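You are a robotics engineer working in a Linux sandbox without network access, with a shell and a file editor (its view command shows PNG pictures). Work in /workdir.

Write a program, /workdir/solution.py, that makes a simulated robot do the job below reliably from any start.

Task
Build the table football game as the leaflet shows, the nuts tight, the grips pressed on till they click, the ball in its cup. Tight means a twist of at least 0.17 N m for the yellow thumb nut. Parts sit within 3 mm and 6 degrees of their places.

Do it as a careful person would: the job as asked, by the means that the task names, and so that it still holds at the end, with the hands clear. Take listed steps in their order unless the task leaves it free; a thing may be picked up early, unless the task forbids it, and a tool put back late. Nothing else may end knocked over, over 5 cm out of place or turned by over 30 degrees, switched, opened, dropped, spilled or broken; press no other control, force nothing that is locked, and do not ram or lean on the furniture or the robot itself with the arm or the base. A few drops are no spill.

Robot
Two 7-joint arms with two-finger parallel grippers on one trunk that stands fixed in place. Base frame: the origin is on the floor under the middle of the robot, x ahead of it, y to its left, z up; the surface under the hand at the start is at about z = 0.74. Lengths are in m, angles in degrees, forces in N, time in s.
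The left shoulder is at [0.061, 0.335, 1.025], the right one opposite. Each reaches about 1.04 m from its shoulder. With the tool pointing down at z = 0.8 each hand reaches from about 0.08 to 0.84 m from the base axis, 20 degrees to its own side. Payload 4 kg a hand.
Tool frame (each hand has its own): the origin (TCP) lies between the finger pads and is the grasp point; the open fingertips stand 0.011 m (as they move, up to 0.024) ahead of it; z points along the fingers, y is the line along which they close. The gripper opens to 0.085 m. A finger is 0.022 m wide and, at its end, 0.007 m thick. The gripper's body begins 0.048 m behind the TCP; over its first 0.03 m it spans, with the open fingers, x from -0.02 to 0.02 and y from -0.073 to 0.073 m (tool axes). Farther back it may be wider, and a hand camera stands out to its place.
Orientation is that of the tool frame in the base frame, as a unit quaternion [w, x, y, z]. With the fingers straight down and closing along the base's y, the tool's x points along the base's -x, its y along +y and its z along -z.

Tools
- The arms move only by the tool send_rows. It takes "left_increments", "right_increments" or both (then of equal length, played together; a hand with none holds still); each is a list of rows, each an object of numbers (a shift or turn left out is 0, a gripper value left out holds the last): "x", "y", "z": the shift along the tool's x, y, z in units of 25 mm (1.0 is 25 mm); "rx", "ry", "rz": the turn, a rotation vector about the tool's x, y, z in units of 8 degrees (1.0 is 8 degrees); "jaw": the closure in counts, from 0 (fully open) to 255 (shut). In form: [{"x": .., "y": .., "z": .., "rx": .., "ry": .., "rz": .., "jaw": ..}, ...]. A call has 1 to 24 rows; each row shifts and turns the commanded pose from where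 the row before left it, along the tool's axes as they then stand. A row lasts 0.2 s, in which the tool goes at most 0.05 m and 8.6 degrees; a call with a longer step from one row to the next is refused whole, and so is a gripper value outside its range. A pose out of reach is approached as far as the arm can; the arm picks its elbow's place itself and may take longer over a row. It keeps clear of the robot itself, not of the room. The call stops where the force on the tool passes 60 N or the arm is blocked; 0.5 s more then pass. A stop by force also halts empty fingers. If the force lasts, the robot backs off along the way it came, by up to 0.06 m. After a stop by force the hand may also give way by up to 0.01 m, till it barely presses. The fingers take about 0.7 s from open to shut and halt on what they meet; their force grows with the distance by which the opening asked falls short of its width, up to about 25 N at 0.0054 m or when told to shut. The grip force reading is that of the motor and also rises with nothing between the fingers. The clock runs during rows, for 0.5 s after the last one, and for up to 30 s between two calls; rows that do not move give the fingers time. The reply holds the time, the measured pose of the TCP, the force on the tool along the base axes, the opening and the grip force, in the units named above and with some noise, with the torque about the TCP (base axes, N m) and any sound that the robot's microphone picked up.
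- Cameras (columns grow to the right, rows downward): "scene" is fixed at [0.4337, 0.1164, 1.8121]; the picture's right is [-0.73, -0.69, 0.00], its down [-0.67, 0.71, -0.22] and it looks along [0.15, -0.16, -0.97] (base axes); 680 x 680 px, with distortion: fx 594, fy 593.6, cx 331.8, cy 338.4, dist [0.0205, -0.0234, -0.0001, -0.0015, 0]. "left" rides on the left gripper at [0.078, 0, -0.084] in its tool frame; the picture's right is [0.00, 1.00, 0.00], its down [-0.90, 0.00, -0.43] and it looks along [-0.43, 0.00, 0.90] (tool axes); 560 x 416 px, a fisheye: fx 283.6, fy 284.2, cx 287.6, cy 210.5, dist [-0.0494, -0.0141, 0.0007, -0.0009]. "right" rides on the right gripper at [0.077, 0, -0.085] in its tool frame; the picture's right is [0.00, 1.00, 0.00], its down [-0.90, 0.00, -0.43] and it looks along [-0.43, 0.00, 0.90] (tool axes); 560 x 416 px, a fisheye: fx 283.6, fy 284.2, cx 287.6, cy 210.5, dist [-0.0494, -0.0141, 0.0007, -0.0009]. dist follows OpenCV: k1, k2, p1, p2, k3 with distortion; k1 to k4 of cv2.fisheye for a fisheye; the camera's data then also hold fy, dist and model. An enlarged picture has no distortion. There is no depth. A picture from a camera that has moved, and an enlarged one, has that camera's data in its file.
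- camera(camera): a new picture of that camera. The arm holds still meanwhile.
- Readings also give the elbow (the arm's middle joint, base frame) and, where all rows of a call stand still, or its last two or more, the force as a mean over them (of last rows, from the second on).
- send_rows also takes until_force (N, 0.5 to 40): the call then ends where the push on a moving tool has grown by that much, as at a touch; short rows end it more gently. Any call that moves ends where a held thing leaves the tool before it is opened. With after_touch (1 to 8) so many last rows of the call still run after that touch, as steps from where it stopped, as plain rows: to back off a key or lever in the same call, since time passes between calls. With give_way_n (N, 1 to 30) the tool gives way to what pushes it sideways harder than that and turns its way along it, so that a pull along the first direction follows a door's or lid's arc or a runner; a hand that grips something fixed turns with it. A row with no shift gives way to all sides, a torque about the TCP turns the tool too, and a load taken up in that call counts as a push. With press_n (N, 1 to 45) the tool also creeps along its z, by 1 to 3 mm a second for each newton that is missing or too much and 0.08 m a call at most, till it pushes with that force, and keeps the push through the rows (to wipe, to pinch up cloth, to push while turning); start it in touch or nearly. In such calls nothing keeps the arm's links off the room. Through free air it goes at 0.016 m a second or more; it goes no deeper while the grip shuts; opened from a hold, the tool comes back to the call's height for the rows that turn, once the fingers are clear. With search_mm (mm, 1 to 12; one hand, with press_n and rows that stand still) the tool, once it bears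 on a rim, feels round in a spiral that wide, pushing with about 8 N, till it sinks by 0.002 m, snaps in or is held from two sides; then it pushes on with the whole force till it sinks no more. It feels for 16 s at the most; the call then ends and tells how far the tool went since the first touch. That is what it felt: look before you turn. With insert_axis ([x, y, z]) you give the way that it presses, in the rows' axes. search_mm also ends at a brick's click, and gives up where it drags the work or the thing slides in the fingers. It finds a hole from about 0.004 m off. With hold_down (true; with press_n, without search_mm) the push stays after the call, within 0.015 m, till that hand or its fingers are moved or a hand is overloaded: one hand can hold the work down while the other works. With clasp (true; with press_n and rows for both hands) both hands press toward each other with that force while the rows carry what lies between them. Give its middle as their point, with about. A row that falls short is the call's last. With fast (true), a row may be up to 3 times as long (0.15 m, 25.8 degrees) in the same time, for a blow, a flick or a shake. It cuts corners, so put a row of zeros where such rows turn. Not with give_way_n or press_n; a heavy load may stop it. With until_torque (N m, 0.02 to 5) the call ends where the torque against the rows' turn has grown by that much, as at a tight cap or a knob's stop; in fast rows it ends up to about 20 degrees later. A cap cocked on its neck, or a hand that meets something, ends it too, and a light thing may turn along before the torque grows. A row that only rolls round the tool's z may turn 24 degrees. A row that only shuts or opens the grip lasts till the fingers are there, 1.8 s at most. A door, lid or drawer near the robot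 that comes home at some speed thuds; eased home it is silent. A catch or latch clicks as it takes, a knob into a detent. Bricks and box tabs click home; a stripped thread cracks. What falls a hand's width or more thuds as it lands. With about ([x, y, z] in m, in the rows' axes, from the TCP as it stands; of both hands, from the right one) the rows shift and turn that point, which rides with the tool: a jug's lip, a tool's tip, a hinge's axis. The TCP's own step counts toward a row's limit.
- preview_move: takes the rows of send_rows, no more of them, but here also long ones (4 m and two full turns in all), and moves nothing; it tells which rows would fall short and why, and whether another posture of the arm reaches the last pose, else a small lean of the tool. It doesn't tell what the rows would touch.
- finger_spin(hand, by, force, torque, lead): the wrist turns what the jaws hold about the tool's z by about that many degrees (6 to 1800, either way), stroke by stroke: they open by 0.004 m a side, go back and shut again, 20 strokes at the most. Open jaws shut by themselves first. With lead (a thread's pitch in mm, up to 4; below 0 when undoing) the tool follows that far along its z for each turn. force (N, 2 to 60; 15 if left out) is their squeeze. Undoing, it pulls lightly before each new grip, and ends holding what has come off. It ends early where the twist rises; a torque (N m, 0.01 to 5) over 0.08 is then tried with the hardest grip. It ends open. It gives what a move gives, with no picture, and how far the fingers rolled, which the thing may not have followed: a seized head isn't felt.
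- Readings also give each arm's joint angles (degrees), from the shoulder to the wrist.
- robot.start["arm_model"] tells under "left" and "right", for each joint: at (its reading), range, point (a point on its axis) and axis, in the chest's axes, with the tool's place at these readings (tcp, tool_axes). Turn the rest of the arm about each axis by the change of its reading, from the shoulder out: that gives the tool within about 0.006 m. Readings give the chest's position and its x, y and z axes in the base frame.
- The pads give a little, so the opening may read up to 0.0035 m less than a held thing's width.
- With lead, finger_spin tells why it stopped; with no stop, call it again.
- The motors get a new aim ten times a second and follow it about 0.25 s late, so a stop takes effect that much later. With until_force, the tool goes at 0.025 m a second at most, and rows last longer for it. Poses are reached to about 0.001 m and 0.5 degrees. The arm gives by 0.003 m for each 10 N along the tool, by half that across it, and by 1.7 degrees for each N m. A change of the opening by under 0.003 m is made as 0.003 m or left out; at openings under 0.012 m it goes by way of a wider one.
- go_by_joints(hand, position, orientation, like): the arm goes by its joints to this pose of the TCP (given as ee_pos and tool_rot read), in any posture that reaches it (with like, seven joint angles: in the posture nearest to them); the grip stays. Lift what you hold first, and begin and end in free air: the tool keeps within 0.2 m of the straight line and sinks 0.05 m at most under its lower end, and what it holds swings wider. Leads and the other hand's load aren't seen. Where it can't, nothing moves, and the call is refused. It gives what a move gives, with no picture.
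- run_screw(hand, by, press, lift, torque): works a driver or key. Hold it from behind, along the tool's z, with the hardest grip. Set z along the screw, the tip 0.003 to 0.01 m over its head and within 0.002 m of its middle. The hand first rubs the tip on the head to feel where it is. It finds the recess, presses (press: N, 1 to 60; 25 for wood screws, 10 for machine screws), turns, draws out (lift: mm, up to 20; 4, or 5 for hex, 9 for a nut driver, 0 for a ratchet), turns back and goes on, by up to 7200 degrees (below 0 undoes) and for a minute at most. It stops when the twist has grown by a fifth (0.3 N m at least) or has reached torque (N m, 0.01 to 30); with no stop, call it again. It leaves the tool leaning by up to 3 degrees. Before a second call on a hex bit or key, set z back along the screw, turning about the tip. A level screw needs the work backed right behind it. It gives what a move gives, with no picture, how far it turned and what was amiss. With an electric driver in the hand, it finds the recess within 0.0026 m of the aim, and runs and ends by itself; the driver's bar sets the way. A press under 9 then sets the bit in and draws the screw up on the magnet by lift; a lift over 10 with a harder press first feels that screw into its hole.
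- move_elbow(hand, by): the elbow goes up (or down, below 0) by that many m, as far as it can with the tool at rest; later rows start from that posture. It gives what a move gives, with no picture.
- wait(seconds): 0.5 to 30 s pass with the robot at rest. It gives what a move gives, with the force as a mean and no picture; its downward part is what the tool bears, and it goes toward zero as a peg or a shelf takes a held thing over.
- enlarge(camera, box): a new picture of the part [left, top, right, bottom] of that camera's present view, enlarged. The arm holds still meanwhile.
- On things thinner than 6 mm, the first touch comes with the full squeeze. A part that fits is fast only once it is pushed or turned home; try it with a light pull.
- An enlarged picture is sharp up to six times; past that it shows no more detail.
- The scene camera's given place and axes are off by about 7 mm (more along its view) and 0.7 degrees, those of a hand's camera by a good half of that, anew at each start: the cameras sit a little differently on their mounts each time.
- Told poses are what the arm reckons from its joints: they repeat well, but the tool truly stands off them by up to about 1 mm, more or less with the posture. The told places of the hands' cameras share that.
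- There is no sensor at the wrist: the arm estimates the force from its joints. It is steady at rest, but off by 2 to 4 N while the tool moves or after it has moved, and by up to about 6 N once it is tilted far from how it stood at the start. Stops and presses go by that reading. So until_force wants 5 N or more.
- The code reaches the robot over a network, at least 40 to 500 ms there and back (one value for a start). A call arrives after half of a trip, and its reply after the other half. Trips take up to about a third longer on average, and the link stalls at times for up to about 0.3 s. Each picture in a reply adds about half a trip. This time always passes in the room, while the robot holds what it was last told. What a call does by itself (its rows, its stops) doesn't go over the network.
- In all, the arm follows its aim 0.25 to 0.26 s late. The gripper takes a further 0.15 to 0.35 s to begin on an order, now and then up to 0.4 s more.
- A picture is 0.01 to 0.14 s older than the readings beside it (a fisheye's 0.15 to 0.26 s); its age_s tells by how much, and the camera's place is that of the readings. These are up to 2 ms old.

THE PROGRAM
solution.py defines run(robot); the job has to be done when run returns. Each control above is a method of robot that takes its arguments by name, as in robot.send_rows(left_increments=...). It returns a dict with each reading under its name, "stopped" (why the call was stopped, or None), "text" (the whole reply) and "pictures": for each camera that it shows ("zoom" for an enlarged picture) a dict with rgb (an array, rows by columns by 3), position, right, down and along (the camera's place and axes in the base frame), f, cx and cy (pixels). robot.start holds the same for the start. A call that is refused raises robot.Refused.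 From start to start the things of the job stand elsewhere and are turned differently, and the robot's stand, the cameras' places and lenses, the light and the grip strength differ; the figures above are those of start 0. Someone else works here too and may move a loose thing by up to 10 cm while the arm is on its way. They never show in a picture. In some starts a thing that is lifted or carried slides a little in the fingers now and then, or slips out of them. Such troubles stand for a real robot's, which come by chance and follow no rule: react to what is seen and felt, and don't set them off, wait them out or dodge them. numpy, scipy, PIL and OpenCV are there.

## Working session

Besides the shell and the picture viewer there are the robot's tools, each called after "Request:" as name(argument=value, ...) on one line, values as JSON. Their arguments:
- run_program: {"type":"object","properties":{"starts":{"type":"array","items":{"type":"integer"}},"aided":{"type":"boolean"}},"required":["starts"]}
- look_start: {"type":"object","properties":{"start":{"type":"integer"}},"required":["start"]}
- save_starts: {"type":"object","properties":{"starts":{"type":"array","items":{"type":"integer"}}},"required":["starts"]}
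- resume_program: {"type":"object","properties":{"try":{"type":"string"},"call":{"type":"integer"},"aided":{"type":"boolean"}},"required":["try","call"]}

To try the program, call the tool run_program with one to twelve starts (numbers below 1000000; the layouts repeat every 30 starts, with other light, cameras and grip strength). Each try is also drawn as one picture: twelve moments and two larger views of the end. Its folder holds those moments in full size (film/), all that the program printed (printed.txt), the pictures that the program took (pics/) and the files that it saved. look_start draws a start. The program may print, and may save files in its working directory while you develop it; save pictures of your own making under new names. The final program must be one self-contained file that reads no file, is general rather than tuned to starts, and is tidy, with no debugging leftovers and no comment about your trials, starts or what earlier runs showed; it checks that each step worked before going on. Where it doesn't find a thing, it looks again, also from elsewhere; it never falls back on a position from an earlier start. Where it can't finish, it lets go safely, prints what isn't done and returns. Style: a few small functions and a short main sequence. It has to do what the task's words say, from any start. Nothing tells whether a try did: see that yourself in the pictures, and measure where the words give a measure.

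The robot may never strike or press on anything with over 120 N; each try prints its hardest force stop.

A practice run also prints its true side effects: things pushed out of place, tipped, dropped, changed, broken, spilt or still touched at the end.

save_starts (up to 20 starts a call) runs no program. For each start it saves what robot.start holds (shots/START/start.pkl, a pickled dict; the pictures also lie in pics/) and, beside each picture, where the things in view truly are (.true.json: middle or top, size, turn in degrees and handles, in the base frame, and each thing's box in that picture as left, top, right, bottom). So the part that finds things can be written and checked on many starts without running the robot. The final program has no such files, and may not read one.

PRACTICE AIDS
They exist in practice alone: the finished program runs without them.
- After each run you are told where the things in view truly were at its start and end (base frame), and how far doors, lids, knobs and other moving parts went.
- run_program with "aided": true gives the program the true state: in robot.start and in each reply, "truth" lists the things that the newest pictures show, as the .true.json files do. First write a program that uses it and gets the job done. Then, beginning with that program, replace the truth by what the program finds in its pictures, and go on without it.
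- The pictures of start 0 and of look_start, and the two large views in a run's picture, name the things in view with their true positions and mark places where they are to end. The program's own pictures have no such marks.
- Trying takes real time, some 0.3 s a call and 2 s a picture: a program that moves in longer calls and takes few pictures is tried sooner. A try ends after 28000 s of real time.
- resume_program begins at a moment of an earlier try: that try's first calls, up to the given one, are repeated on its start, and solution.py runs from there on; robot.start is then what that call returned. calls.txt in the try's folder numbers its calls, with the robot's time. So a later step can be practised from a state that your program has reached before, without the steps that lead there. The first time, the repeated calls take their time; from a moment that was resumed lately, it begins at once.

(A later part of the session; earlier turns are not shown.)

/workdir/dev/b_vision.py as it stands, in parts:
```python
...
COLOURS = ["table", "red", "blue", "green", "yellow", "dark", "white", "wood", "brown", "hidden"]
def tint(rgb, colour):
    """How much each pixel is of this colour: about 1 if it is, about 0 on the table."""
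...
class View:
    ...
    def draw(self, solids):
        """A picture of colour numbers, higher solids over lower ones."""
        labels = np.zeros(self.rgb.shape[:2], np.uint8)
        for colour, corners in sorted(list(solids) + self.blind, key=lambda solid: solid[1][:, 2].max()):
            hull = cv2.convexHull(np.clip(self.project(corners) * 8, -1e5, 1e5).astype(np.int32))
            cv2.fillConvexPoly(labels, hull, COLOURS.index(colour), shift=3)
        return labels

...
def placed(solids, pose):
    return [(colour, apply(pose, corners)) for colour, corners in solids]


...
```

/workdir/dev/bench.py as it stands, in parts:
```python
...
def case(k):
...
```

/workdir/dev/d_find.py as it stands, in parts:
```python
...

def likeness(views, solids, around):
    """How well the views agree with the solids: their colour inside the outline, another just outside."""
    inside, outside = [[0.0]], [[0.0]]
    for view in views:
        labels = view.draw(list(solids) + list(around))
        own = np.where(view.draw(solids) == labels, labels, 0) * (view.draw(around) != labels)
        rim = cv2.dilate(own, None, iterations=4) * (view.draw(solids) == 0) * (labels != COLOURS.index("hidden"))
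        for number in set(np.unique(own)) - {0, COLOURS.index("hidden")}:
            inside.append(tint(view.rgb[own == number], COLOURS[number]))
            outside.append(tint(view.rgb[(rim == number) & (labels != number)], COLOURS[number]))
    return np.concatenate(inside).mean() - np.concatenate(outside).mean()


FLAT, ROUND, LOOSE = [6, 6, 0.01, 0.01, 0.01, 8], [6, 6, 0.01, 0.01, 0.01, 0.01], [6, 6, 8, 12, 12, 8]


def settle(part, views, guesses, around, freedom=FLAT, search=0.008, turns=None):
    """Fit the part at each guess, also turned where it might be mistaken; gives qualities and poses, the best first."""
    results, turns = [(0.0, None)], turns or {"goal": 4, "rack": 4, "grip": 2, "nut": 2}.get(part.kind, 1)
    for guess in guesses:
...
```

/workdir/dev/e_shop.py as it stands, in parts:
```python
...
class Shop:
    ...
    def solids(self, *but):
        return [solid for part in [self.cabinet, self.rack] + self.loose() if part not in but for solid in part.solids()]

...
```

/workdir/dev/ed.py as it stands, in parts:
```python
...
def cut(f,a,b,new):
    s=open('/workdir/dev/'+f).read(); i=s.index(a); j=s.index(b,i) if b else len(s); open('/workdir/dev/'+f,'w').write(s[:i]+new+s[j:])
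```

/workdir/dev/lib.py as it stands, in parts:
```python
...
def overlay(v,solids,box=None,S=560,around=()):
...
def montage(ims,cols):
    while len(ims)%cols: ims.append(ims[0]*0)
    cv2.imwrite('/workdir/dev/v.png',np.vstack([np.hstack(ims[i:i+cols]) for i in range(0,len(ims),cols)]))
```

```bash
cd /workdir/dev; cat dbg.py drop.py x4.py x9.py x6.py bench.py q6.py ed.py w.py
```

```text
import pickle, time, os
_LOG = open('log.txt', 'w')
_T = {'robot': None, 'n': 0, 't': 0}
def _fmt(v):
    if isinstance(v, np.ndarray) and v.shape == (4, 4):
        s = np.linalg.norm(slant(v))
        return '[%.1f %.1f %.1f y%.1f%s]' % (*(v[:3, 3] * 1000), heading(v), ' s%.1f' % s if s > 0.05 else '')
    if isinstance(v, (float, np.floating)): return '%.4g' % v
    if isinstance(v, np.ndarray): return str(np.round(v, 2))
    if isinstance(v, tuple): return '(' + ','.join(map(_fmt, v)) + ')'
    return str(v)
def log(*a):
    print('#%d t%.0f' % (_T['n'], _T['t']), *map(_fmt, a), file=_LOG, flush=True)
def show(a, tag='', cond=True):
    if not cond: return
    r = a.reply
    extra = [l[:400] for l in r['text'].split('\n') if not l.startswith(('left_', 'right_', 'time_s', 'chest', 'left joints', 'right joints', 'stopped'))]
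    log(tag, a.side[0], a.pose, 'off', ((a.pose[:3, 3] - a.aim[:3, 3]) * 1000).round(1), 'F', a.force, 'T', r[a.side + '_torque'], 'o', a.opening, r[a.side + '_grasp_force'], 'J', a.joints.round().astype(int), r['stopped'] and r['stopped'][:200], *extra)
class Spy:
    def __init__(self, robot, first=0):
        self.r = robot; self.start = robot.start; self.Refused = robot.Refused; _T['n'] = first
        if not first: _T['start'] = dict(robot.start, pictures={k: dict(v, rgb=None) for k, v in robot.start['pictures'].items()})
    def __getattr__(self, name):
        f = getattr(self.r, name)
        def call(**k):
            _T['n'] += 1
            r = f(**k)
            _T['t'] = r.get('time_s', _T['t'])
            if name == 'finger_spin' and not _T.get('keys'): _T['keys'] = 1; log('KEYS', [k for k in r if not k.startswith(('left', 'right'))])
            if 'truth' in r: _T['truth'] = r['truth']
            t = r.get('text', '')
            if r.get('stopped') and 'as was asked' not in r['stopped'] and 'torque asked' not in r['stopped'] and 'it sank' not in r['stopped']: log('STOPPED', r['stopped'][:250])
            for l in t.split('\n'):
                if l.lower().startswith(('sound', 'heard', 'microphone')): log('SOUND', l[:150])
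            return r
        return call
_look = look
def look(arm, at=None, margin=25):
    before = arm.pose; v = _look(arm, at, margin)
    print(_T['n'], arm.side[0], int(arm.load is not None), _fmt((inv(before) @ arm.pose)[:3, 3] * 1000), _fmt(rotvec(inv(before) @ arm.pose)), _fmt(arm.pose), file=open('drift.txt', 'a'))
    os.makedirs('v', exist_ok=True)
    q = View.__new__(View); q.__dict__ = dict(v.__dict__); q.rgb = (np.clip(v.rgb / 1.6, 0, 1) * 255).astype('u1')
    pickle.dump(dict(q.__dict__, tool=arm.pose, side=arm.side), open('v/%d.pkl' % _T['n'], 'wb'))
    return v
def save(shop, name):
    ps = [shop.cabinet, shop.rack] + shop.parts
    d = dict(start=_T['start'], n=_T['n'], top=shop.top, backdrop=shop.backdrop.astype('f2'), retries=shop.retries,
             parts=[(p.pose, p.seat, p.last, p.berth) for p in ps],
             arms={s: {k: v for k, v in a.__dict__.items() if k not in ('robot', 'reply', 'load', 'lens')} for s, a in shop.arms.items()})
    pickle.dump(d, open('state_%s.pkl' % name, 'wb')); log('STATE', name)
def restore(robot, path):
    d = pickle.load(open('/workdir/runs/' + path, 'rb'))
    spy = Spy(robot, d['n']); spy.start = _T['start'] = d['start']
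    shop = Shop(spy)
    shop.top, shop.backdrop, shop.retries = d['top'], d['backdrop'].astype('f4'), d['retries']
    for p, q in zip([shop.cabinet, shop.rack] + shop.parts, d['parts']):
        p.pose, p.seat, p.last, p.berth = q
        if p.seat is not None: shop.cabinet.shape = shop.cabinet.shape + placed(p.shape, p.seat)
    shop.stock()
    for s, a in shop.arms.items():
        a.__dict__.update(d['arms'][s]); a.take(robot.start); a.aim = a.pose
    return shop
_fit = fit
def fit(views, solids, guess, freedom, around=(), search=0.006, mount_freedom=None):
    out = _fit(views, solids, guess, freedom, around, search, mount_freedom)
    if len(views) == 1 or _T.get('all'):
        v = views[-1]; im = np.clip(v.rgb * 190, 0, 255).astype('u1')[:, :, ::-1].copy()
        P, n, c = v.outline(placed(solids, out[0]), around)
        if len(P):
            m, f = v.edges(P, n, c, 3)
            for u, mm_, ff in zip(v.project(P), m, f):
                cv2.circle(im, tuple(np.round(u * 8).astype(int)), 5, (255, 255, 0) if ff and abs(mm_) < 1.5 else (255, 0, 255), -1, shift=3)
        os.makedirs('f', exist_ok=True); k = 0
        while os.path.exists('f/%d_%d.jpg' % (_T['n'], k)): k += 1
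        cv2.imwrite('f/%d_%d.jpg' % (_T['n'], k), im, [1, 92])
    return out
np.set_printoptions(suppress=True, precision=2, linewidth=200)
def strict(t):
    _T['troubles'] = _T.get('troubles', 0) + 1
    if _T['troubles'] > MAXT: raise SystemExit(0)
MAXT = 6
def true_hold(arm):
    tr = _T.get('truth')
    if not tr: return ''
    tr = tr['things'] if isinstance(tr, dict) else tr
    p = arm.pose @ arm.held
    pts = np.vstack([c for _, c in placed(arm.load.shape, p)]); mid = (pts.min(0) + pts.max(0)) / 2
    c = [t for t in tr if arm.load.kind in t['name'] and 'centre' in t]
    if not c: return 'no truth'
    t = min(c, key=lambda t: np.linalg.norm(np.array(t['centre']) - mid))
    return 'TRUE %s %s' % (_fmt(1000 * (np.array(t['centre']) - mid) @ arm.pose[:3, :3]), {k: v for k, v in t.items() if k not in ('name', 'centre', 'box', 'size', 'handles', 'foot_top_z')})

# dev only: deliberate drops to practise the recovery
VICTIMS = []
_send = Arm.send
def _dropping(arm, rows, **options):
    rng = _T.get('rng')
    if arm.load is not None and arm.load in VICTIMS and not options and len(rows) > 7 and rng.random() < 0.7:
        k = int(rng.integers(3, len(rows) - 2)); VICTIMS.remove(arm.load)
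        _send(arm, rows[:k])
        if arm.load.kind != 'ball':
            a = rng.uniform(0, 2 * np.pi); n = int(rng.integers(0, 7))
            if arm.load.kind in ('rail', 'rod'): a = np.pi * rng.integers(2)
            if arm.load.kind == 'rail': n = 7
            _send(arm, [{'rx': float(np.cos(a)), 'ry': float(np.sin(a))}] * n + [{}])
        log('TESTDROP', arm.load.name, arm.pose @ arm.held)
        arm.take(arm.robot.send_rows(**{arm.side + '_increments': [{'jaw': 0}]}))
        return _send(arm, [{'jaw': 255}])
    return _send(arm, rows, **options)
Arm.send = _dropping
def seed(robot):
    _T['rng'] = np.random.default_rng(int(robot.start['pictures']['scene']['rgb'].astype(int).sum()))
    return _T['rng']
MAXT=5
def run(robot):
    shop=Shop(Spy(robot))
    for i,p in enumerate(shop.parts):
        if not persist(shop,p): return
        save(shop,str(i))
    for a in shop.arms.values(): park(a)
    log('DONE')
MAXT=9
def run(robot):
    rng=seed(robot);shop=Shop(Spy(robot))
    groups=[(2,3,4,5),(6,7),(8,9,10,11),(12,13,14,15),(16,17),(18,),(0,1)]
    chosen=[int(rng.choice(groups[g])) for g in rng.choice(7,3,replace=False,p=np.array([2,3,2,2,2,2,1])/14)]
    log('VICTIMS',chosen)
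    for i,p in enumerate(shop.parts):
        if i in chosen:
            if shop.top is None: survey(shop);make_room(shop)
            VICTIMS.append(p)
        if not persist(shop,p): return
        save(shop,str(i))
    for a in shop.arms.values(): park(a)
    log('DONE')
MAXT=4
def run(robot):
    shop=restore(robot,'027_start66/state_9.pkl')
    shop.arms['right'].skews=[np.zeros(3)];shop.arms['left'].skews=[np.zeros(3)]
    for i,p in enumerate(shop.parts):
        if p.seat is None:
            if not persist(shop,p): return
            save(shop,str(i))
    for a in shop.arms.values(): park(a)
import sys,time,glob,re
A=sys.argv[1:];sys.argv=sys.argv[:1]
exec(open('/workdir/dev/q6.py').read().split("if __name__=='__main__':\n  for run,pose")[0])
import os
L=open('/workdir/dev/lib.py').read();exec(L[L.index('def loadv'):])
CASES=[('032_start137','0',1,253,(787,-472,775)),('032_start137','0',1,261,(787,-472,775)),('032_start142','survey',0,229,(549,-161,789)),('032_start149','0',1,374,(670,-262,768)),
 ('032_start144','16',17,857,(471,7,791)),('032_start147','14',15,1090,(635,-53,750)),('032_start139','1',2,287,(651,215,791)),('032_start140','4',5,494,(526,63,795)),
 ('031_start0','2',6,285,(438,-56,811)),('032_start136','14',15,698,None),('032_start136','14',15,731,None),('032_start146','15',16,None,None),('032_start143','17',18,919,(402,-55,795))]
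def case(k):
    run,st,i,n,truth=CASES[k];shop=load(*(('032_start139','0') if st=='survey' else (run,st)));p=shop.parts[i];p.pose=p.berth=None;shop.stock()
    T=open(f'/workdir/runs/{run}/log.txt').read()
    if n is None: n=int(re.findall(r'#(\d+) t\d+ locate',T.split('TESTDROP')[-1])[0])
    if st=='survey':
        c=re.findall(r'#(\d+) t\d+ (?:cabinet|calibrate \w+) \S+ \[(\S+) (\S+) 740.0 y(\S+)\]',T);c=[x for x in c if int(x[0])<n][-1];shop.cabinet.pose=P(float(c[1]),float(c[2]),740,float(c[3]))
        for q in shop.loose():
            q.pose=None
        shop.cabinet.shape=cabinet_shape();shop.rack.pose=None
    have=sorted(int(os.path.basename(f)[:-4]) for f in glob.glob(f'/workdir/runs/{run}/v/*.pkl'))
    V=[loadv(run,h) for h in have[have.index(n)-2:have.index(n)+1]]
    W=[loadv(run,h) for h in have[have.index(n)-10:have.index(n)-2]]
    point=np.array(truth[:2])/1000+[.02,-.02] if truth else V[1].ground(V[1].centre,TABLE)[:2]
    return shop,p,V,W,point,truth
def middle(p,pose):
    c=corners_of(placed(p.shape,pose));return ((c.min(0)+c.max(0))*500).round()
if __name__=='__main__':
    ims=[]
    for k in (map(int,A) if A else range(len(CASES))):
        shop,p,V,W,point,truth=case(k);reach=.11+radius(p.shape);t=time.time()
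        q,pose=locate(shop,p,Plan(V,point-reach,point+reach,shop.solids()),anyhow=True)
        print(k,p.name,'%.2f'%q,pose is not None and middle(p,pose),truth,pose is not None and 's%.0f'%np.linalg.norm(slant(pose)),'%.0fs'%(time.time()-t),flush=True)
        if pose is not None: ims.append(overlay(V[1],placed(p.shape,pose),S=300))
    montage(ims,4)
import sys
sys.argv=sys.argv[:1]
exec(open('/workdir/dev/sim.py').read())
np.set_printoptions(suppress=True,precision=2,linewidth=200)
def load(run,st):
    d=pickle.load(open('/workdir/runs/%s/state_%s.pkl'%(run,st),'rb'));r=R();r.start=d['start'];shop=Shop(r)
    shop.top,shop.backdrop=d['top'],d['backdrop'].astype('f4')
    for p,q in zip([shop.cabinet,shop.rack]+shop.parts,d['parts']):
        p.pose,p.seat,p.last,p.berth=q
        if p.seat is not None: shop.cabinet.shape=shop.cabinet.shape+placed(p.shape,p.seat)
    shop.stock();return shop
if __name__=='__main__':
  for run,pose in (('031_start0',mm(437.6,-54.4,811,89.1)),('031_start5',mm(688,597,747,146.6))):
    shop=load(run,'2');p=shop.parts[6];p.pose=pose@turn(x=90)
    for arm in shop.arms.values():
        room=Room(arm,shop,shop.solids(p));start=Stop(p,[(0,p.pose)],lambda t,g:room.cost(t,wide(g)))
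        S=spots(shop,p,arm);print(run,arm.side,'start',start.costs.min(),[(*(s[:2,3]*1000).round().tolist(),round(heading(s))) for s in S])
        for sg in (-30,30):
            p.drop=mm(z=21)@turn(x=sg)
            print(sg,[round(float(start.to(s)),1) for s in table_stops(shop,p,arm,p.lies[:1])])
def sub(f,a,b,n=1):
    s=open('/workdir/dev/'+f).read(); assert s.count(a)>=1,(f,a); open('/workdir/dev/'+f,'w').write(s.replace(a,b) if n==0 else s.replace(a,b,n))
def cut(f,a,b,new):
    s=open('/workdir/dev/'+f).read(); i=s.index(a); j=s.index(b,i) if b else len(s); open('/workdir/dev/'+f,'w').write(s[:i]+new+s[j:])
# w.py RUN cols size N... : montage of saved views (N) or fit overlays (N_k)
import sys,pickle,cv2,numpy as np
run=sys.argv[1];cols=int(sys.argv[2]);S=int(sys.argv[3]);ims=[]
for n in sys.argv[4:]:
    r=run
    if '/' in n: r,n=n.split('/')
    im=cv2.imread(f'/workdir/runs/{r}/f/{n}.jpg') if '_' in n else np.clip((pickle.load(open(f'/workdir/runs/{r}/v/{n}.pkl','rb'))['rgb'][:,:,::-1]/255*1.3)**0.8*255,0,255).astype('u1')
    im=cv2.resize(im,(S,S),interpolation=cv2.INTER_AREA);cv2.putText(im,n,(4,16),0,0.5,(255,0,255),1);ims.append(im)
while len(ims)%cols: ims.append(ims[0]*0)
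cv2.imwrite('/workdir/dev/v.png',np.vstack([np.hstack(ims[i:i+cols]) for i in range(0,len(ims),cols)]))
```

```bash
cd /workdir/dev; cat sim.py; sed -n 1,24p lib.py; timeout 400 python3 bench.py 9 10
```

```text
# offline planner check: sim.py layouts...
import pickle,glob,sys,json,time
for f in 'a_base b_vision c_models d_find e_shop f_steps'.split(): exec(open('/workdir/dev/'+f+'.py').read())
log=show=save=strict=lambda *a:None
class R: pass
def make(s):
    r=R(); r.start=pickle.load(open('/workdir/shots/%d/start.pkl'%s,'rb'));shop=Shop(r)
    T=[]
    for f in glob.glob('/workdir/shots/%d/pics/*.true.json'%s):
        t=json.load(open(f));t=t['things'] if isinstance(t,dict) else t
        T+=[x for x in t if not any(x['name']==y['name'] and np.allclose(x['centre'],y['centre'],atol=.003) for y in T)]
    edge=0.45 if s in(6,12,16) else 0.40
    g=np.moveaxis(np.indices(SIZE),0,-1)*CELL+LOW;shop.top=((g[...,0]>edge)&(np.abs(g[...,1])<.7)).astype('u1')
    for x in T:
        n=x['name'];P=shift(*x['centre'][:2],TABLE)
        if 'cabinet' in n: shop.cabinet.pose=P@turn(z=x['yaw'])@mm(y=15)
        elif 'ball' in n: shop.rack.pose=P@mm(102)
        else:
            p=next((p for p in shop.loose() if p.pose is None and p.name==n.replace('rod grip','grip')),None)
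            if p: p.pose=P@turn(z=x['yaw']+{'bar':90,'grip':-90}.get(p.kind,0))@p.lies[0]
    rng=np.random.default_rng(s)
    if shop.rack.pose is None: shop.rack.pose=shift(.68,.37,TABLE)
    for p in shop.loose():
        while p.pose is None:
            P=shift(rng.uniform(edge+.04,edge+.44),rng.uniform(-.5,-.15),TABLE)@turn(z=rng.uniform(0,360))@p.lies[0]
            if not (grown(shop.heights(),.025)*footprint(placed(p.shape,P),LOW,SIZE)).any(): p.pose=P
    return shop
def go(shop,p,ends):
    out=''
    for _ in range(5):
        leg=route(shop,p,ends)
        if leg is None: raise Trouble('no way '+p.name)
        arm,g,a,b,last=leg
        out+='%s%d/%d%s'%('' if arm.side==p.side else '!',round(steepness(a@g.tool)),round(steepness(b@g.tool)),'w%d'%g.width if p.kind=='goal' else '')+('' if last else '>')
        p.pose=b
        if not last and corners_of(p.solids())[:,2].min()>TABLE+.002:
            out+='D';p.pose=shift(z=-.007)@b if p.kind!='rail' else shift(*b[:2,3],TABLE)@turn(z=np.degrees(np.arctan2(b[1,0],b[0,0])))@p.lies[0]
        if last: return out
if __name__=='__main__':
  for s in map(int,sys.argv[1:]):
    t=time.time();shop=make(s);o=[]
    try:
        ko=reserved(shop)
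        for p in sorted(shop.loose(), key=lambda part: -corners_of(part.shape)[:, 2].max()):
            if (ko*footprint(p.solids(),LOW,SIZE)).any(): o.append('clr:'+p.kind+go(shop,p,lambda arm: table_stops(shop,p,arm,p.lies[:1])))
        shop.cabinet.pose=shift(.009,-.004 if s%2 else .004)@work_place(shop)@turn(z=3 if s%4<2 else -3);o.append('| y%d'%heading(shop.cabinet.pose))
        for p in shop.parts:
            if p.berth is not None: p.pose,p.berth=shop.rack.pose@p.berth,None;shop.stock()
            o.append(p.kind+go(shop,p,lambda arm: seating(shop,p,arm)))
            assert take_seat(shop,p,p.pose)
            if p.kind=='grip':
                rod=min((r for r in shop.parts if r.kind=='rod'),key=lambda r:abs(r.seat[0,3]-p.seat[0,3]));arm=shop.arms['left']
                room,home=Room(arm,shop,shop.solids(shop.cabinet)),shop.cabinet.pose@rod.seat
                c=min(room.cost(home@mm(x=-20)@g.tool,0) for g in pinches([(-123,0,0)],0,10,rolls=(-35,-25,25,35),leans=(0,)) if (home@g.tool)[1,2]<0);o.append('b%.1f'%c)
    except Trouble as e: o.append('FAIL '+str(e))
    print(s,'%ds'%(time.time()-t),' '.join(x for x in o if not(x.endswith('0/0') and x[-4].isalpha()) and not x.endswith('goal0/0w61') and not x in('b0.8','b0.9')),flush=True)
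import os
_src=''.join(open('/workdir/dev/'+f).read() for f in ('a_base.py','b_vision.py','c_models.py','d_find.py','e_shop.py','f_steps.py'))
exec(_src)
import pickle
np.set_printoptions(suppress=True, precision=2, linewidth=200)
def log(*a): pass
def show(*a): pass
def loadv(run,n):
    d=pickle.load(open(f'/workdir/runs/{run}/v/{n}.pkl','rb'))
    v=View.__new__(View); v.__dict__=d; v.rgb=d['rgb'].astype('f4')/255*1.6
    return v
def P(x,y,z,yaw): return shift(x/1000,y/1000,z/1000)@turn(z=yaw)
def overlay(v,solids,box=None,S=560,around=()):
    im=np.clip(v.rgb*190,0,255).astype('u1')[:,:,::-1].copy()
    if box is None:
        px=v.project(corners_of(solids)); c=(px.min(0)+px.max(0))/2; r=np.ptp(px,axis=0).max()/2+20; box=(*(c-r),*(c+r))
    k=S/(box[2]-box[0])
    im=cv2.warpAffine(im,np.array([[k,0,-k*box[0]],[0,k,-k*box[1]]]),(S,S),flags=cv2.INTER_CUBIC)
    for col,c in solids:
        h=cv2.convexHull(((v.project(c)-box[:2])*k*8).astype('i4')); cv2.polylines(im,[h],True,(255,255,0),1,cv2.LINE_AA,shift=3)
    return im
def montage(ims,cols):
    while len(ims)%cols: ims.append(ims[0]*0)
    cv2.imwrite('/workdir/dev/v.png',np.vstack([np.hstack(ims[i:i+cols]) for i in range(0,len(ims),cols)]))
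9 blue grip 0.42 [ 559. -224.  794.] None s18 7s
10 blue grip 0.65 [ 539. -213.  763.] None s47 8s
```

View /workdir/dev/v.png

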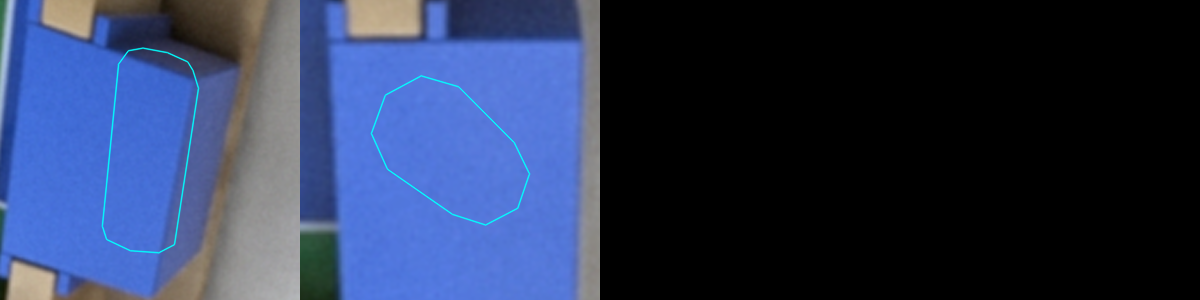

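```bash
cd /workdir/dev; cat > e5.py <<'EOF'
from ed import *
cut('d_find.py','def likeness','FLAT, ROUND','''def likeness(views, solids, around):
    """How well the views agree with the solids: their colour inside the outline, another just outside.

    It counts for less where most of them is hidden by known things, or can't be told from those.
    """
    inside, outside, whole = [[0.0]], [[0.0]], 1
    for view in views:
        labels, alone = view.draw(list(solids) + list(around)), view.draw(solids)
        own = np.where(alone == labels, labels, 0) * (view.draw(around) != labels)
        rim = cv2.dilate(own, None, iterations=4) * (alone == 0) * (labels != COLOURS.index("hidden"))
        whole += np.count_nonzero(alone % COLOURS.index("hidden"))
        for number in set(np.unique(own)) - {0, COLOURS.index("hidden")}:
            inside.append(tint(view.rgb[own == number], COLOURS[number]))
            outside.append(tint(view.rgb[(rim == number) & (labels != number)], COLOURS[number]))
    inside, outside = np.concatenate(inside), np.concatenate(outside)
    return (inside.mean() - outside.mean()) * min(1, 2 * len(inside) / whole) ** 2


''')
EOF
python3 e5.py; timeout 560 python3 bench.py 0 2 3 4 5 8 9 10 11 12
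```

```text
0 blue goal 0.84 [ 787. -472.  778.] (787, -472, 775) s90 9s
2 red goal 0.77 [ 548. -162.  792.] (549, -161, 789) s89 12s
3 blue goal 0.91 [ 673. -261.  769.] (670, -262, 768) s89 12s
4 blue score bar 0.38 [472.  -8. 785.] (471, 7, 791) s45 9s
5 blue grip 0.86 [635. -52. 749.] (635, -53, 750) s0 9s
8 top rail 0.24 [438. -55. 809.] (438, -56, 811) s90 11s
9 blue grip 0.20 False None False 7s
10 blue grip 0.02 False None False 8s
11 red score bar 0.04 False None False 9s
12 small ball 0.13 False (402, -55, 795) False 5s
```

```bash
cd /workdir/dev; cat > q8.py <<'EOF'
import sys
exec(open('/workdir/dev/bench.py').read().split("if __name__=='__main__':\n    ims")[0])
ims=[]
shop,p,V,W,point,truth=case(12)
pose=shop.cabinet.pose@p.seats[0]
for v in V: ims.append(overlay(v,placed(p.shape,pose),S=300))
print(settle(p,V,[pose],shop.solids(p),ROUND,turns=1)[0], likeness(V,placed(p.shape,pose),shop.solids(p)))
shop,p,V,W,point,truth=case(11)
for v in V: ims.append(cv2.resize(np.clip(v.rgb*190,0,255).astype('u1')[:,:,::-1],(300,300)))
montage(ims,3)
EOF
python3 q8.py; grep -E "TESTDROP|TROUBLE" ../runs/032_start146/log.txt | cut -c1-150; grep -E "TESTDROP|TROUBLE" ../runs/032_start143/log.txt | cut -c1-150
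```

```text
(np.float64(0.04889107850179194), array([[-0.  ,  1.  , -0.  ,  0.4 ],
       [-1.  , -0.  ,  0.  , -0.06],
       [ 0.  ,  0.  ,  1.  ,  0.8 ],
       [ 0.  ,  0.  ,  0.  ,  1.  ]])) 0.1034338755448847
#116 t300 TROUBLE the top rail slipped out of the fingers
#357 t744 TESTDROP top rail [473.7 285.1 869.9 y89.5 s36.8]
#359 t748 TROUBLE the top rail slipped out of the fingers
#540 t1622 TROUBLE the thumb nut slipped out of the fingers
#777 t2226 TESTDROP red score bar [451.4 -270.3 875.7 y-156.6 s39.8]
#779 t2230 TROUBLE the red score bar slipped out of the fingers
#810 t2285 TROUBLE the red score bar isn't found
#841 t2366 TROUBLE the red score bar isn't found
#870 t2444 TROUBLE the red score bar isn't found
#903 t2529 TROUBLE the red score bar isn't found
#934 t2608 TROUBLE no way is found to move the red score bar
#967 t2691 TROUBLE the red score bar isn't found
#449 t1083 TESTDROP thumb nut [732.1 -396.5 822.7 y2.2 s15.5]
#451 t1086 TROUBLE the thumb nut slipped out of the fingers
#613 t1980 TESTDROP red grip [679.8 -210.0 872.3 y-159.2 s7.7]
#615 t1984 TROUBLE the red grip slipped out of the fingers
#886 t2469 TESTDROP small ball [403.1 -55.3 832.9 y-0.1 s0.3]
#888 t2472 TROUBLE the small ball slipped out of the fingers
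#928 t2553 TROUBLE the small ball isn't found
#971 t2633 TROUBLE the small ball isn't found
#1001 t2683 TROUBLE the small ball isn't found
#1032 t2737 TROUBLE the small ball isn't found
#1065 t2794 TROUBLE the small ball isn't found
#1096 t2848 TROUBLE the small ball isn't found
#1138 t2932 TROUBLE the small ball isn't found
```

View /workdir/dev/v.png

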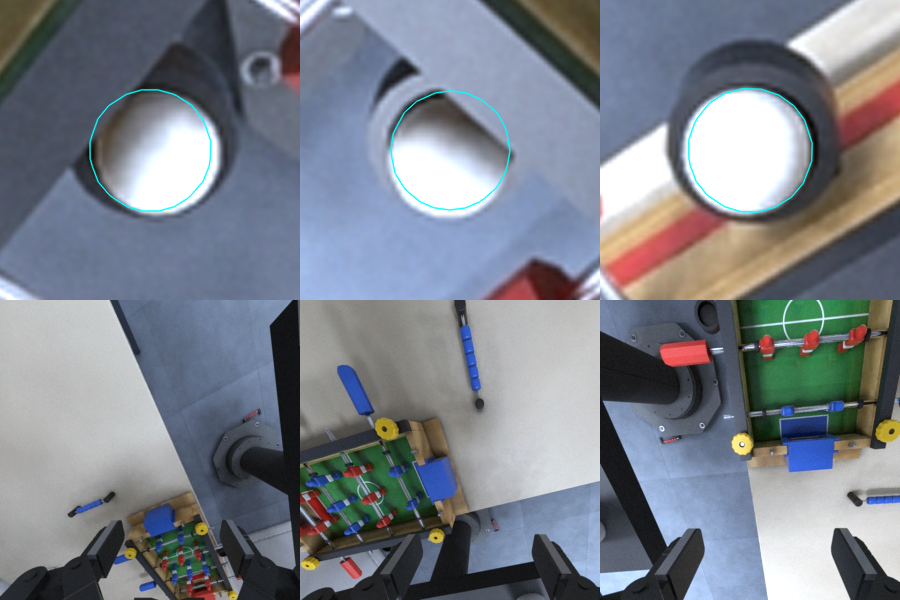

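```bash
cd /workdir/runs; grep -E "(TESTDROP|TROUBLE|locate).*ball" 0{2,3}*/log.txt | grep -v 032_start143 | cut -c1-220 | head -20; echo; grep -hE "TROUBLE.*(slipped|slid)" 02[4-9]*/log.txt 030*/log.txt | sed 's/.*TROUBLE//' | sed 's/red //;s/blue //' | sort | uniq -c
```

```text
020_start39/log.txt:#811 t2098 TROUBLE the small ball can't be moved
020_start39/log.txt:#816 t2105 TROUBLE the small ball can't be moved
020_start39/log.txt:#820 t2110 TROUBLE the small ball can't be moved
020_start39/log.txt:#824 t2115 TROUBLE the small ball can't be moved
023_start76/log.txt:#760 t2160 TROUBLE the small ball isn't seen to sit right
023_start76/log.txt:#772 t2188 locate small ball 0.07357 [529.7 66.4 811.4 y45.3]
023_start76/log.txt:#797 t2230 locate small ball 0.299 [509.8 -197.8 811.4 y14.9]
023_start76/log.txt:#804 t2248 locate small ball 0.1265 [506.0 -202.3 804.1 y0.3 s0.7]
023_start76/log.txt:#804 t2248 TROUBLE the small ball isn't found
023_start76/log.txt:#815 t2276 locate small ball 0.09663 [506.4 -201.6 806.1 y73.5 s0.5]
023_start76/log.txt:#837 t2312 locate small ball 0.1347 [576.7 91.8 811.4 y30.4]
023_start76/log.txt:#837 t2312 TROUBLE the small ball isn't found
023_start76/log.txt:#846 t2332 locate small ball 0.1314 [615.5 -138.5 800.1 y30.4 s0.3]
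023_start76/log.txt:#870 t2370 locate small ball 0.1692 [503.9 58.2 761.4 y44.8]
023_start76/log.txt:#870 t2370 TROUBLE the small ball isn't found
023_start76/log.txt:#881 t2393 locate small ball 0.121 [615.9 -160.5 799.6 y29.5 s2.9]
023_start76/log.txt:#903 t2429 locate small ball 0.1828 [501.9 86.4 815.4 y29.9 s0.4]
023_start76/log.txt:#903 t2429 TROUBLE the small ball isn't found
023_start76/log.txt:#912 t2449 locate small ball 0.1253 [616.0 -160.1 799.6 y30.7 s0.8]
023_start76/log.txt:#936 t2487 locate small ball 0.1182 [579.2 92.4 811.4 y74.9]

     30  the goal has slid in the fingers
      7  the goal slipped out of the fingers
      1  the score bar has slid in the fingers
      1  the score bar slipped out of the fingers
      2  the thumb nut has slid in the fingers
      6  the thumb nut slipped out of the fingers
      3  the top rail slipped out of the fingers
```

```bash
cd /workdir/runs; for d in 032_start*; do echo == $d; grep -E "TESTDROP|TROUBLE|STOPPED|DONE" $d/log.txt | grep -v "slipped out" | cut -c1-130 | uniq -f2 | head -12; done
```

```text
== 032_start136
#665 t2012 TESTDROP blue grip [514.2 -327.7 875.7 y-8.3 s46.3]
#698 t2070 TROUBLE no way is found to move the blue grip
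#742 t2171 TROUBLE the blue grip has slid in the fingers
#837 t2411 TROUBLE no way is found to move the blue grip
#879 t2484 TROUBLE the blue grip isn't where it was
#920 t2559 TROUBLE the blue grip has slid in the fingers
#1031 t2815 TROUBLE no way is found to move the blue grip
== 032_start137
#218 t588 TESTDROP blue goal [720.0 -408.3 861.3 y-55.7 s32.1]
#268 t730 TROUBLE the blue goal isn't where it was
== 032_start139
#254 t621 TESTDROP red defence rod [660.9 214.5 898.5 y179.7 s0.1]
#287 t686 TROUBLE no way is found to move the red defence rod
== 032_start140
#278 t705 TESTDROP blue goal [624.5 -122.6 863.6 y-161.0 s0.2]
#461 t1104 TESTDROP blue defence rod [512.2 70.7 904.0 y0.5 s32.0]
#503 t1225 TROUBLE no way is found to move the blue defence rod
== 032_start142
#198 t451 TESTDROP red goal [539.0 -173.5 875.7 y51.1 s40.1]
#238 t545 TROUBLE the red goal isn't where it was
#270 t599 TROUBLE the red goal isn't found
#321 t767 TROUBLE the red goal isn't where it was
#353 t823 TROUBLE the red goal isn't found
#424 t1036 TROUBLE the red goal isn't where it was
#457 t1094 TROUBLE the red goal isn't found
== 032_start143
#449 t1083 TESTDROP thumb nut [732.1 -396.5 822.7 y2.2 s15.5]
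#613 t1980 TESTDROP red grip [679.8 -210.0 872.3 y-159.2 s7.7]
#886 t2469 TESTDROP small ball [403.1 -55.3 832.9 y-0.1 s0.3]
#928 t2553 TROUBLE the small ball isn't found
== 032_start144
#110 t297 TROUBLE the fingers missed the thumb nut
#371 t844 TESTDROP blue defence rod [669.0 363.8 897.8 y-7.5 s7.6]
#824 t2452 TESTDROP blue score bar [475.8 -20.7 868.4 y-0.6 s7.9]
#857 t2513 TROUBLE no way is found to move the blue score bar
#890 t2603 TROUBLE the blue score bar isn't found
#919 t2685 TROUBLE no way is found to move the blue score bar
#952 t2773 TROUBLE the blue score bar isn't found
#1034 t3027 TROUBLE no way is found to move the blue score bar
== 032_start146
#357 t744 TESTDROP top rail [473.7 285.1 869.9 y89.5 s36.8]
#540 t1622 STOPPED stopped in row 6 (right hand): the held thing left the tool; the commanded pose is now the measured one
#777 t2226 TESTDROP red score bar [451.4 -270.3 875.7 y-156.6 s39.8]
#810 t2285 TROUBLE the red score bar isn't found
#934 t2608 TROUBLE no way is found to move the red score bar
#967 t2691 TROUBLE the red score bar isn't found
== 032_start147
#113 t281 STOPPED stopped in row 4 (left hand): the held thing left the tool; the commanded pose is now the measured one
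#191 t492 STOPPED stopped in row 4 (left hand): the arm was blocked; the commanded pose is now the measured one
#191 t492 TROUBLE the left hand doesn't get there
#262 t682 STOPPED stopped in row 4 (left hand): the force on the tool passed its limit at 60 N (the readings are from after the st
#262 t682 TROUBLE the left hand doesn't get there
#351 t884 STOPPED stopped in row 17 (right hand): the held thing left the tool; the commanded pose is now the measured one
#419 t1032 STOPPED stopped in row 5 (right hand): the held thing left the tool; the commanded pose is now the measured one
#564 t1292 TESTDROP blue defence rod [610.1 249.5 900.3 y-0.1 s16.4]
#632 t1477 TROUBLE the blue defence rod isn't seen to sit right
#692 t1658 STOPPED stopped in row 24 (left hand): the held thing left the tool; the commanded pose is now the measured one
#1058 t3057 TESTDROP blue grip [698.7 -31.6 865.3 y-0.2 s31.8]
#1090 t3115 TROUBLE no way is found to move the blue grip
== 032_start149
#109 t326 STOPPED stopped in row 1 (left hand): the force on the tool passed its limit at 60 N (the readings are from after the st
#109 t326 TROUBLE the fingers missed the top rail
#178 t510 STOPPED stopped in row 4 (left hand): the force on the tool passed its limit at 60 N (the readings are from after the st
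#180 t513 STOPPED stopped in row 2 (left hand): the force on the tool passed its limit at 60 N (the readings are from after the st
#180 t513 TROUBLE the left hand doesn't get there
#273 t747 STOPPED stopped in row 6 (right hand): the held thing left the tool; the commanded pose is now the measured one
#339 t901 TESTDROP blue goal [731.6 -384.2 855.3 y72.9 s11.6]
#408 t1115 TROUBLE the blue goal isn't where it was
```

```bash
cd /workdir/runs; grep -E "^#(9[0-9]|10[0-9]|11[0-9]|1[67][0-9]|180) " 032_start149/log.txt | cut -c1-250; echo; grep -E "^#(1[0-9][0-9]|2[0-6][0-9]) " 032_start147/log.txt | grep -vE "review" | cut -c1-230
```

```text
#91 t275 inspect thumb nut 0.4318 0 [639.6 -248.4 740.0 y-165.2] (0.0008747,1.003e-05)
#94 t284 grasp thumb nut 0.0245 24
#96 t286 hold thumb nut 0.8163 0.9327 0.9403 [-0.46  0.08 -0.  ] [-0.42  0.18 -1.29] 2.586  [-0.07  0.35 -0.  ]
#98 t293 set down r [659.7 -291.3 768.7 y14.7 s0.3] off [0. 0. 0.] F [-1.2 -1.5  1.6] T [0.09, -0.17, 0.04] o 0.0245 32.6 J [ -5  57 -18  70  18  55  -1] stopped in row 3 (right hand): the force on the tool changed by as much as was asked; the comman
#100 t297 route top rail left 0.1125 14 [527.8 11.5 766.3 y-105.8] [450.0 276.0 766.3 y-90.0] True
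#104 t313 inspect top rail 0.4845 0 [542.9 69.1 746.0 y74.2] (0.001214,0.04605)
#109 t326 STOPPED stopped in row 1 (left hand): the force on the tool passed its limit at 60 N (the readings are from after the stop); the commanded pose is now the measured one
#109 t326 grasp top rail 0.0059 14
#109 t326 TROUBLE the fingers missed the top rail
#161 t468 grasp top rail 0.0121 14
#163 t472 route top rail left 9.231 12 [511.9 86.0 767.2 y-99.7] [586.3 462.6 776.3 y15.0 s60.0] True
#166 t480 inspect top rail 0.3204 0 [501.4 27.0 747.0 y-99.5 s90.0] (0.0004324,0.1811)
#168 t483 inspect top rail 0.435 0 [501.5 27.4 747.0 y-99.4 s90.0] (0.0005558,0.226)
#171 t492 grasp top rail 0.0121 12
#173 t494 hold top rail 0.9663 0.9671 0.9712 [ 0.   -0.03  0.  ] [ 0.   -0.02  1.18] 0.6706  [ 0.  -0.1  0. ]
#176 t507 set down l [586.2 461.6 771.6 y15.0 s59.9] off [-0.1 -0.4 -0.2] F [-1.3 -1.1 -0.2] T [-0.21, -0.62, -0.02] o 0.0121 32.4 J [-48  72 -16  68 -38  75  46] None stops so far: 1, the hardest at 60 N
#178 t510 STOPPED stopped in row 4 (left hand): the force on the tool passed its limit at 60 N (the readings are from after the stop); the commanded pose is now the measured one
#180 t513 STOPPED stopped in row 2 (left hand): the force on the tool passed its limit at 60 N (the readings are from after the stop); the commanded pose is now the measured one
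#180 t513 SHORT l [574.1 500.3 811.3 y14.7 s60.9] off [0. 0. 0.] F [-0.8 -2.  -0.1] T [-0.1, -0.43, 0.16] o 0.0853 0.1 J [-51  70 -16  64 -37  83  44] stopped in row 2 (left hand): the force on the tool passed its limit at 60 N (the readings are from
#180 t513 TROUBLE the left hand doesn't get there

#100 t252 set down r [469.6 -483.2 767.5 y1.3 s0.2] off [0. 0. 0.] F [-1.  -1.2  2.2] T [0.26, -0.2, -0.09] o 0.0185 31.7 J [-31  42 -16 108  19  33   4] stopped in row 3 (right hand): the force on the tool changed by as much as w
#102 t255 route top rail left 0.08473 14 [447.9 95.1 766.3 y-90.1] [448.0 294.0 766.3 y-90.0] True
#106 t269 inspect top rail 0.4545 0 [446.7 154.6 746.0 y89.9] (0.001454,0.04609)
#110 t278 grasp top rail 0.014 14
#112 t280 hold top rail 0.8685 0.9587 0.9998 [-0.7   0.09  0.  ] [-0.44 -0.03  2.59] 0.4856  [0. 0. 0.]
#113 t281 STOPPED stopped in row 4 (left hand): the held thing left the tool; the commanded pose is now the measured one
#113 t281 TROUBLE the top rail slipped out of the fingers
#145 t342 locate top rail (0.3363,[428.6 147.6 746.0 y87.8]) (0.3206,[429.0 147.7 747.0 y88.0 s90.0]) (0.1487,[626.2 60.4 759.0 y87.4 s90.0]) tilted (0.1513,[626.3 60.4 759.0 y87.4 s90.0]) (0.1388,[628.1 78.2 758.0 y87.4])
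#145 t342 locate top rail (0.2736,[428.5 148.4 746.0 y87.8]) (0.1858,[732.0 -655.8 746.0 y-0.0]) (0.184,[731.6 -654.7 747.0 y-0.0 s90.0]) tilted (0.07408,[759.6 44.6 747.5 y87.6 s4.4]) (0,None)
#154 t395 locate top rail (0.3499,[428.6 147.9 746.0 y87.8]) (0.3293,[428.1 148.0 747.0 y87.9 s90.0]) (0.138,[630.5 56.3 758.0 y87.5]) tilted (0.1393,[630.5 79.5 759.0 y87.5 s90.0]) (0.1385,[630.5 56.3 758.0 y87.5])
#154 t395 route top rail left 0.2071 14 [520.8 5.1 766.3 y-87.6] [521.5 538.0 766.3 y75.0] True
#159 t418 inspect top rail 0.3888 0 [517.6 64.5 746.0 y-87.6] (0.0009701,0.01279)
#161 t420 inspect top rail 0.4611 0 [517.5 64.6 746.0 y-87.6] (0.0009399,0.01468)
#164 t428 grasp top rail 0.014 14
#166 t430 hold top rail 0.9683 0.9651 0.9916 [-0.03  0.14  0.  ] [0.35 0.05 1.29] -0.1572  [-0.35  0.04  0.  ]
#169 t442 set down l [521.8 538.0 766.3 y75.0 s0.1] off [0. 0. 0.] F [-0.2 -0.2  2.8] T [0.23, -0.06, -0.24] o 0.014 32 J [-13  47  19  94 -21  42 -34] stopped in row 3 (left hand): the force on the tool changed by as much as was 
#171 t445 route top rail left 0.09389 14 [431.0 207.9 766.3 y-92.2] [627.6 549.6 766.3 y45.0] True
#176 t458 inspect top rail 0.5335 0 [428.1 149.3 746.0 y87.8] (0.00155,0.04189)
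#179 t466 grasp top rail 0.012 14
#181 t468 route top rail left 9.159 12 [425.8 89.4 767.3 y-92.2] [702.1 644.7 776.3 y45.0 s60.0] True
#184 t476 inspect top rail 0.4191 0 [428.0 147.7 747.0 y87.4 s90.0] (0.001672,0.3687)
#187 t483 grasp top rail 0.012 12
#189 t485 hold top rail 0.8821 0.8803 0.9047 [0.06 0.02 0.  ] [ 0.53 -0.13  2.01] -0.01948  [-0.38  0.09  0.  ]
#191 t492 STOPPED stopped in row 4 (left hand): the arm was blocked; the commanded pose is now the measured one
#191 t492 SHORT l [680.5 598.0 906.2 y33.7 s55.3] off [0. 0. 0.] F [-1.2 -1.6  2. ] T [1.0, 0.07, 0.18] o 0.012 31.1 J [-49  67 -11  44 -44  84  20] stopped in row 4 (left hand): the arm was blocked; the commanded pose is now the 
#191 t492 TROUBLE the left hand doesn't get there
#195 t504 set down l [425.3 87.9 767.3 y-92.4 s0.1] off [0. 0. 0.] F [ 0.3 -2.4  1.4] T [0.54, 0.01, 0.01] o 0.012 32 J [ 22  42 -16 107  20  34  41] stopped in row 3 (left hand): the force on the tool changed by as much as was as
#226 t561 locate top rail (0.3287,[429.5 147.7 746.0 y87.6]) (0.2938,[428.7 147.7 747.0 y87.6 s90.0]) (0.1225,[436.2 308.4 746.0 y87.6]) tilted (0.08506,[633.4 77.4 763.3 y88.3 s3.0]) (0,None)
#226 t561 locate top rail (0.2817,[430.2 147.7 747.0 y87.7 s90.0]) (0.2758,[429.4 148.4 746.0 y87.5]) (0.1057,[410.4 -213.6 747.0 y90.1 s90.0]) tilted (0.06168,[760.5 73.8 748.8 y87.6 s2.8]) (0,None)
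#235 t612 locate top rail (0.3127,[429.6 148.0 746.0 y87.7]) (0.2954,[428.7 147.7 747.0 y87.6 s90.0]) (0.1224,[436.3 308.2 746.0 y87.6]) tilted (0.1037,[632.7 44.8 761.9 y87.2 s1.0]) (0,None)
#235 t612 route top rail left 0.09414 14 [431.9 207.6 766.3 y-92.4] [627.6 549.6 766.3 y45.0] True
#240 t636 inspect top rail 0.5307 0 [429.2 149.1 746.0 y-92.3] (0.001487,0.04057)
#243 t643 grasp top rail 0.012 14
#245 t646 route top rail left 9.412 12 [431.6 209.1 767.3 y-92.3] [630.7 538.6 776.3 y30.0 s60.0] True
#248 t653 inspect top rail 0.2699 0 [429.0 147.6 747.0 y87.3 s90.0] (0.0015,0.3653)
#250 t655 inspect top rail 0.4273 0 [428.8 147.5 747.0 y87.4 s90.0] (0.001622,0.3136)
#253 t664 grasp top rail 0.012 12
#255 t665 hold top rail 0.9415 0.9776 0.9994 [-0.   -0.21  0.  ] [-0.   -0.24  3.02] 1.62  [-0.35  0.09  0.  ]
#258 t677 set down l [630.9 538.1 771.5 y30.0 s60.3] off [ 0.1  0.  -0.3] F [ 2.5 -1.2  0.7] T [0.64, 0.31, -0.09] o 0.012 31.6 J [-50  73 -10  63 -50  74  43] None stops so far: 1
#262 t682 STOPPED stopped in row 4 (left hand): the force on the tool passed its limit at 60 N (the readings are from after the stop); the commanded pose is now the measured one
#262 t682 SHORT l [604.6 581.4 876.5 y30.0 s60.1] off [0. 0. 0.] F [ 4.3 -0.7 -0.1] T [0.42, 0.17, -0.25] o 0.0848 0.1 J [-54  64  -9  61 -48  84  36] stopped in row 4 (left hand): the force on the tool passed its limit at 60 N (t
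#262 t682 TROUBLE the left hand doesn't get there
```

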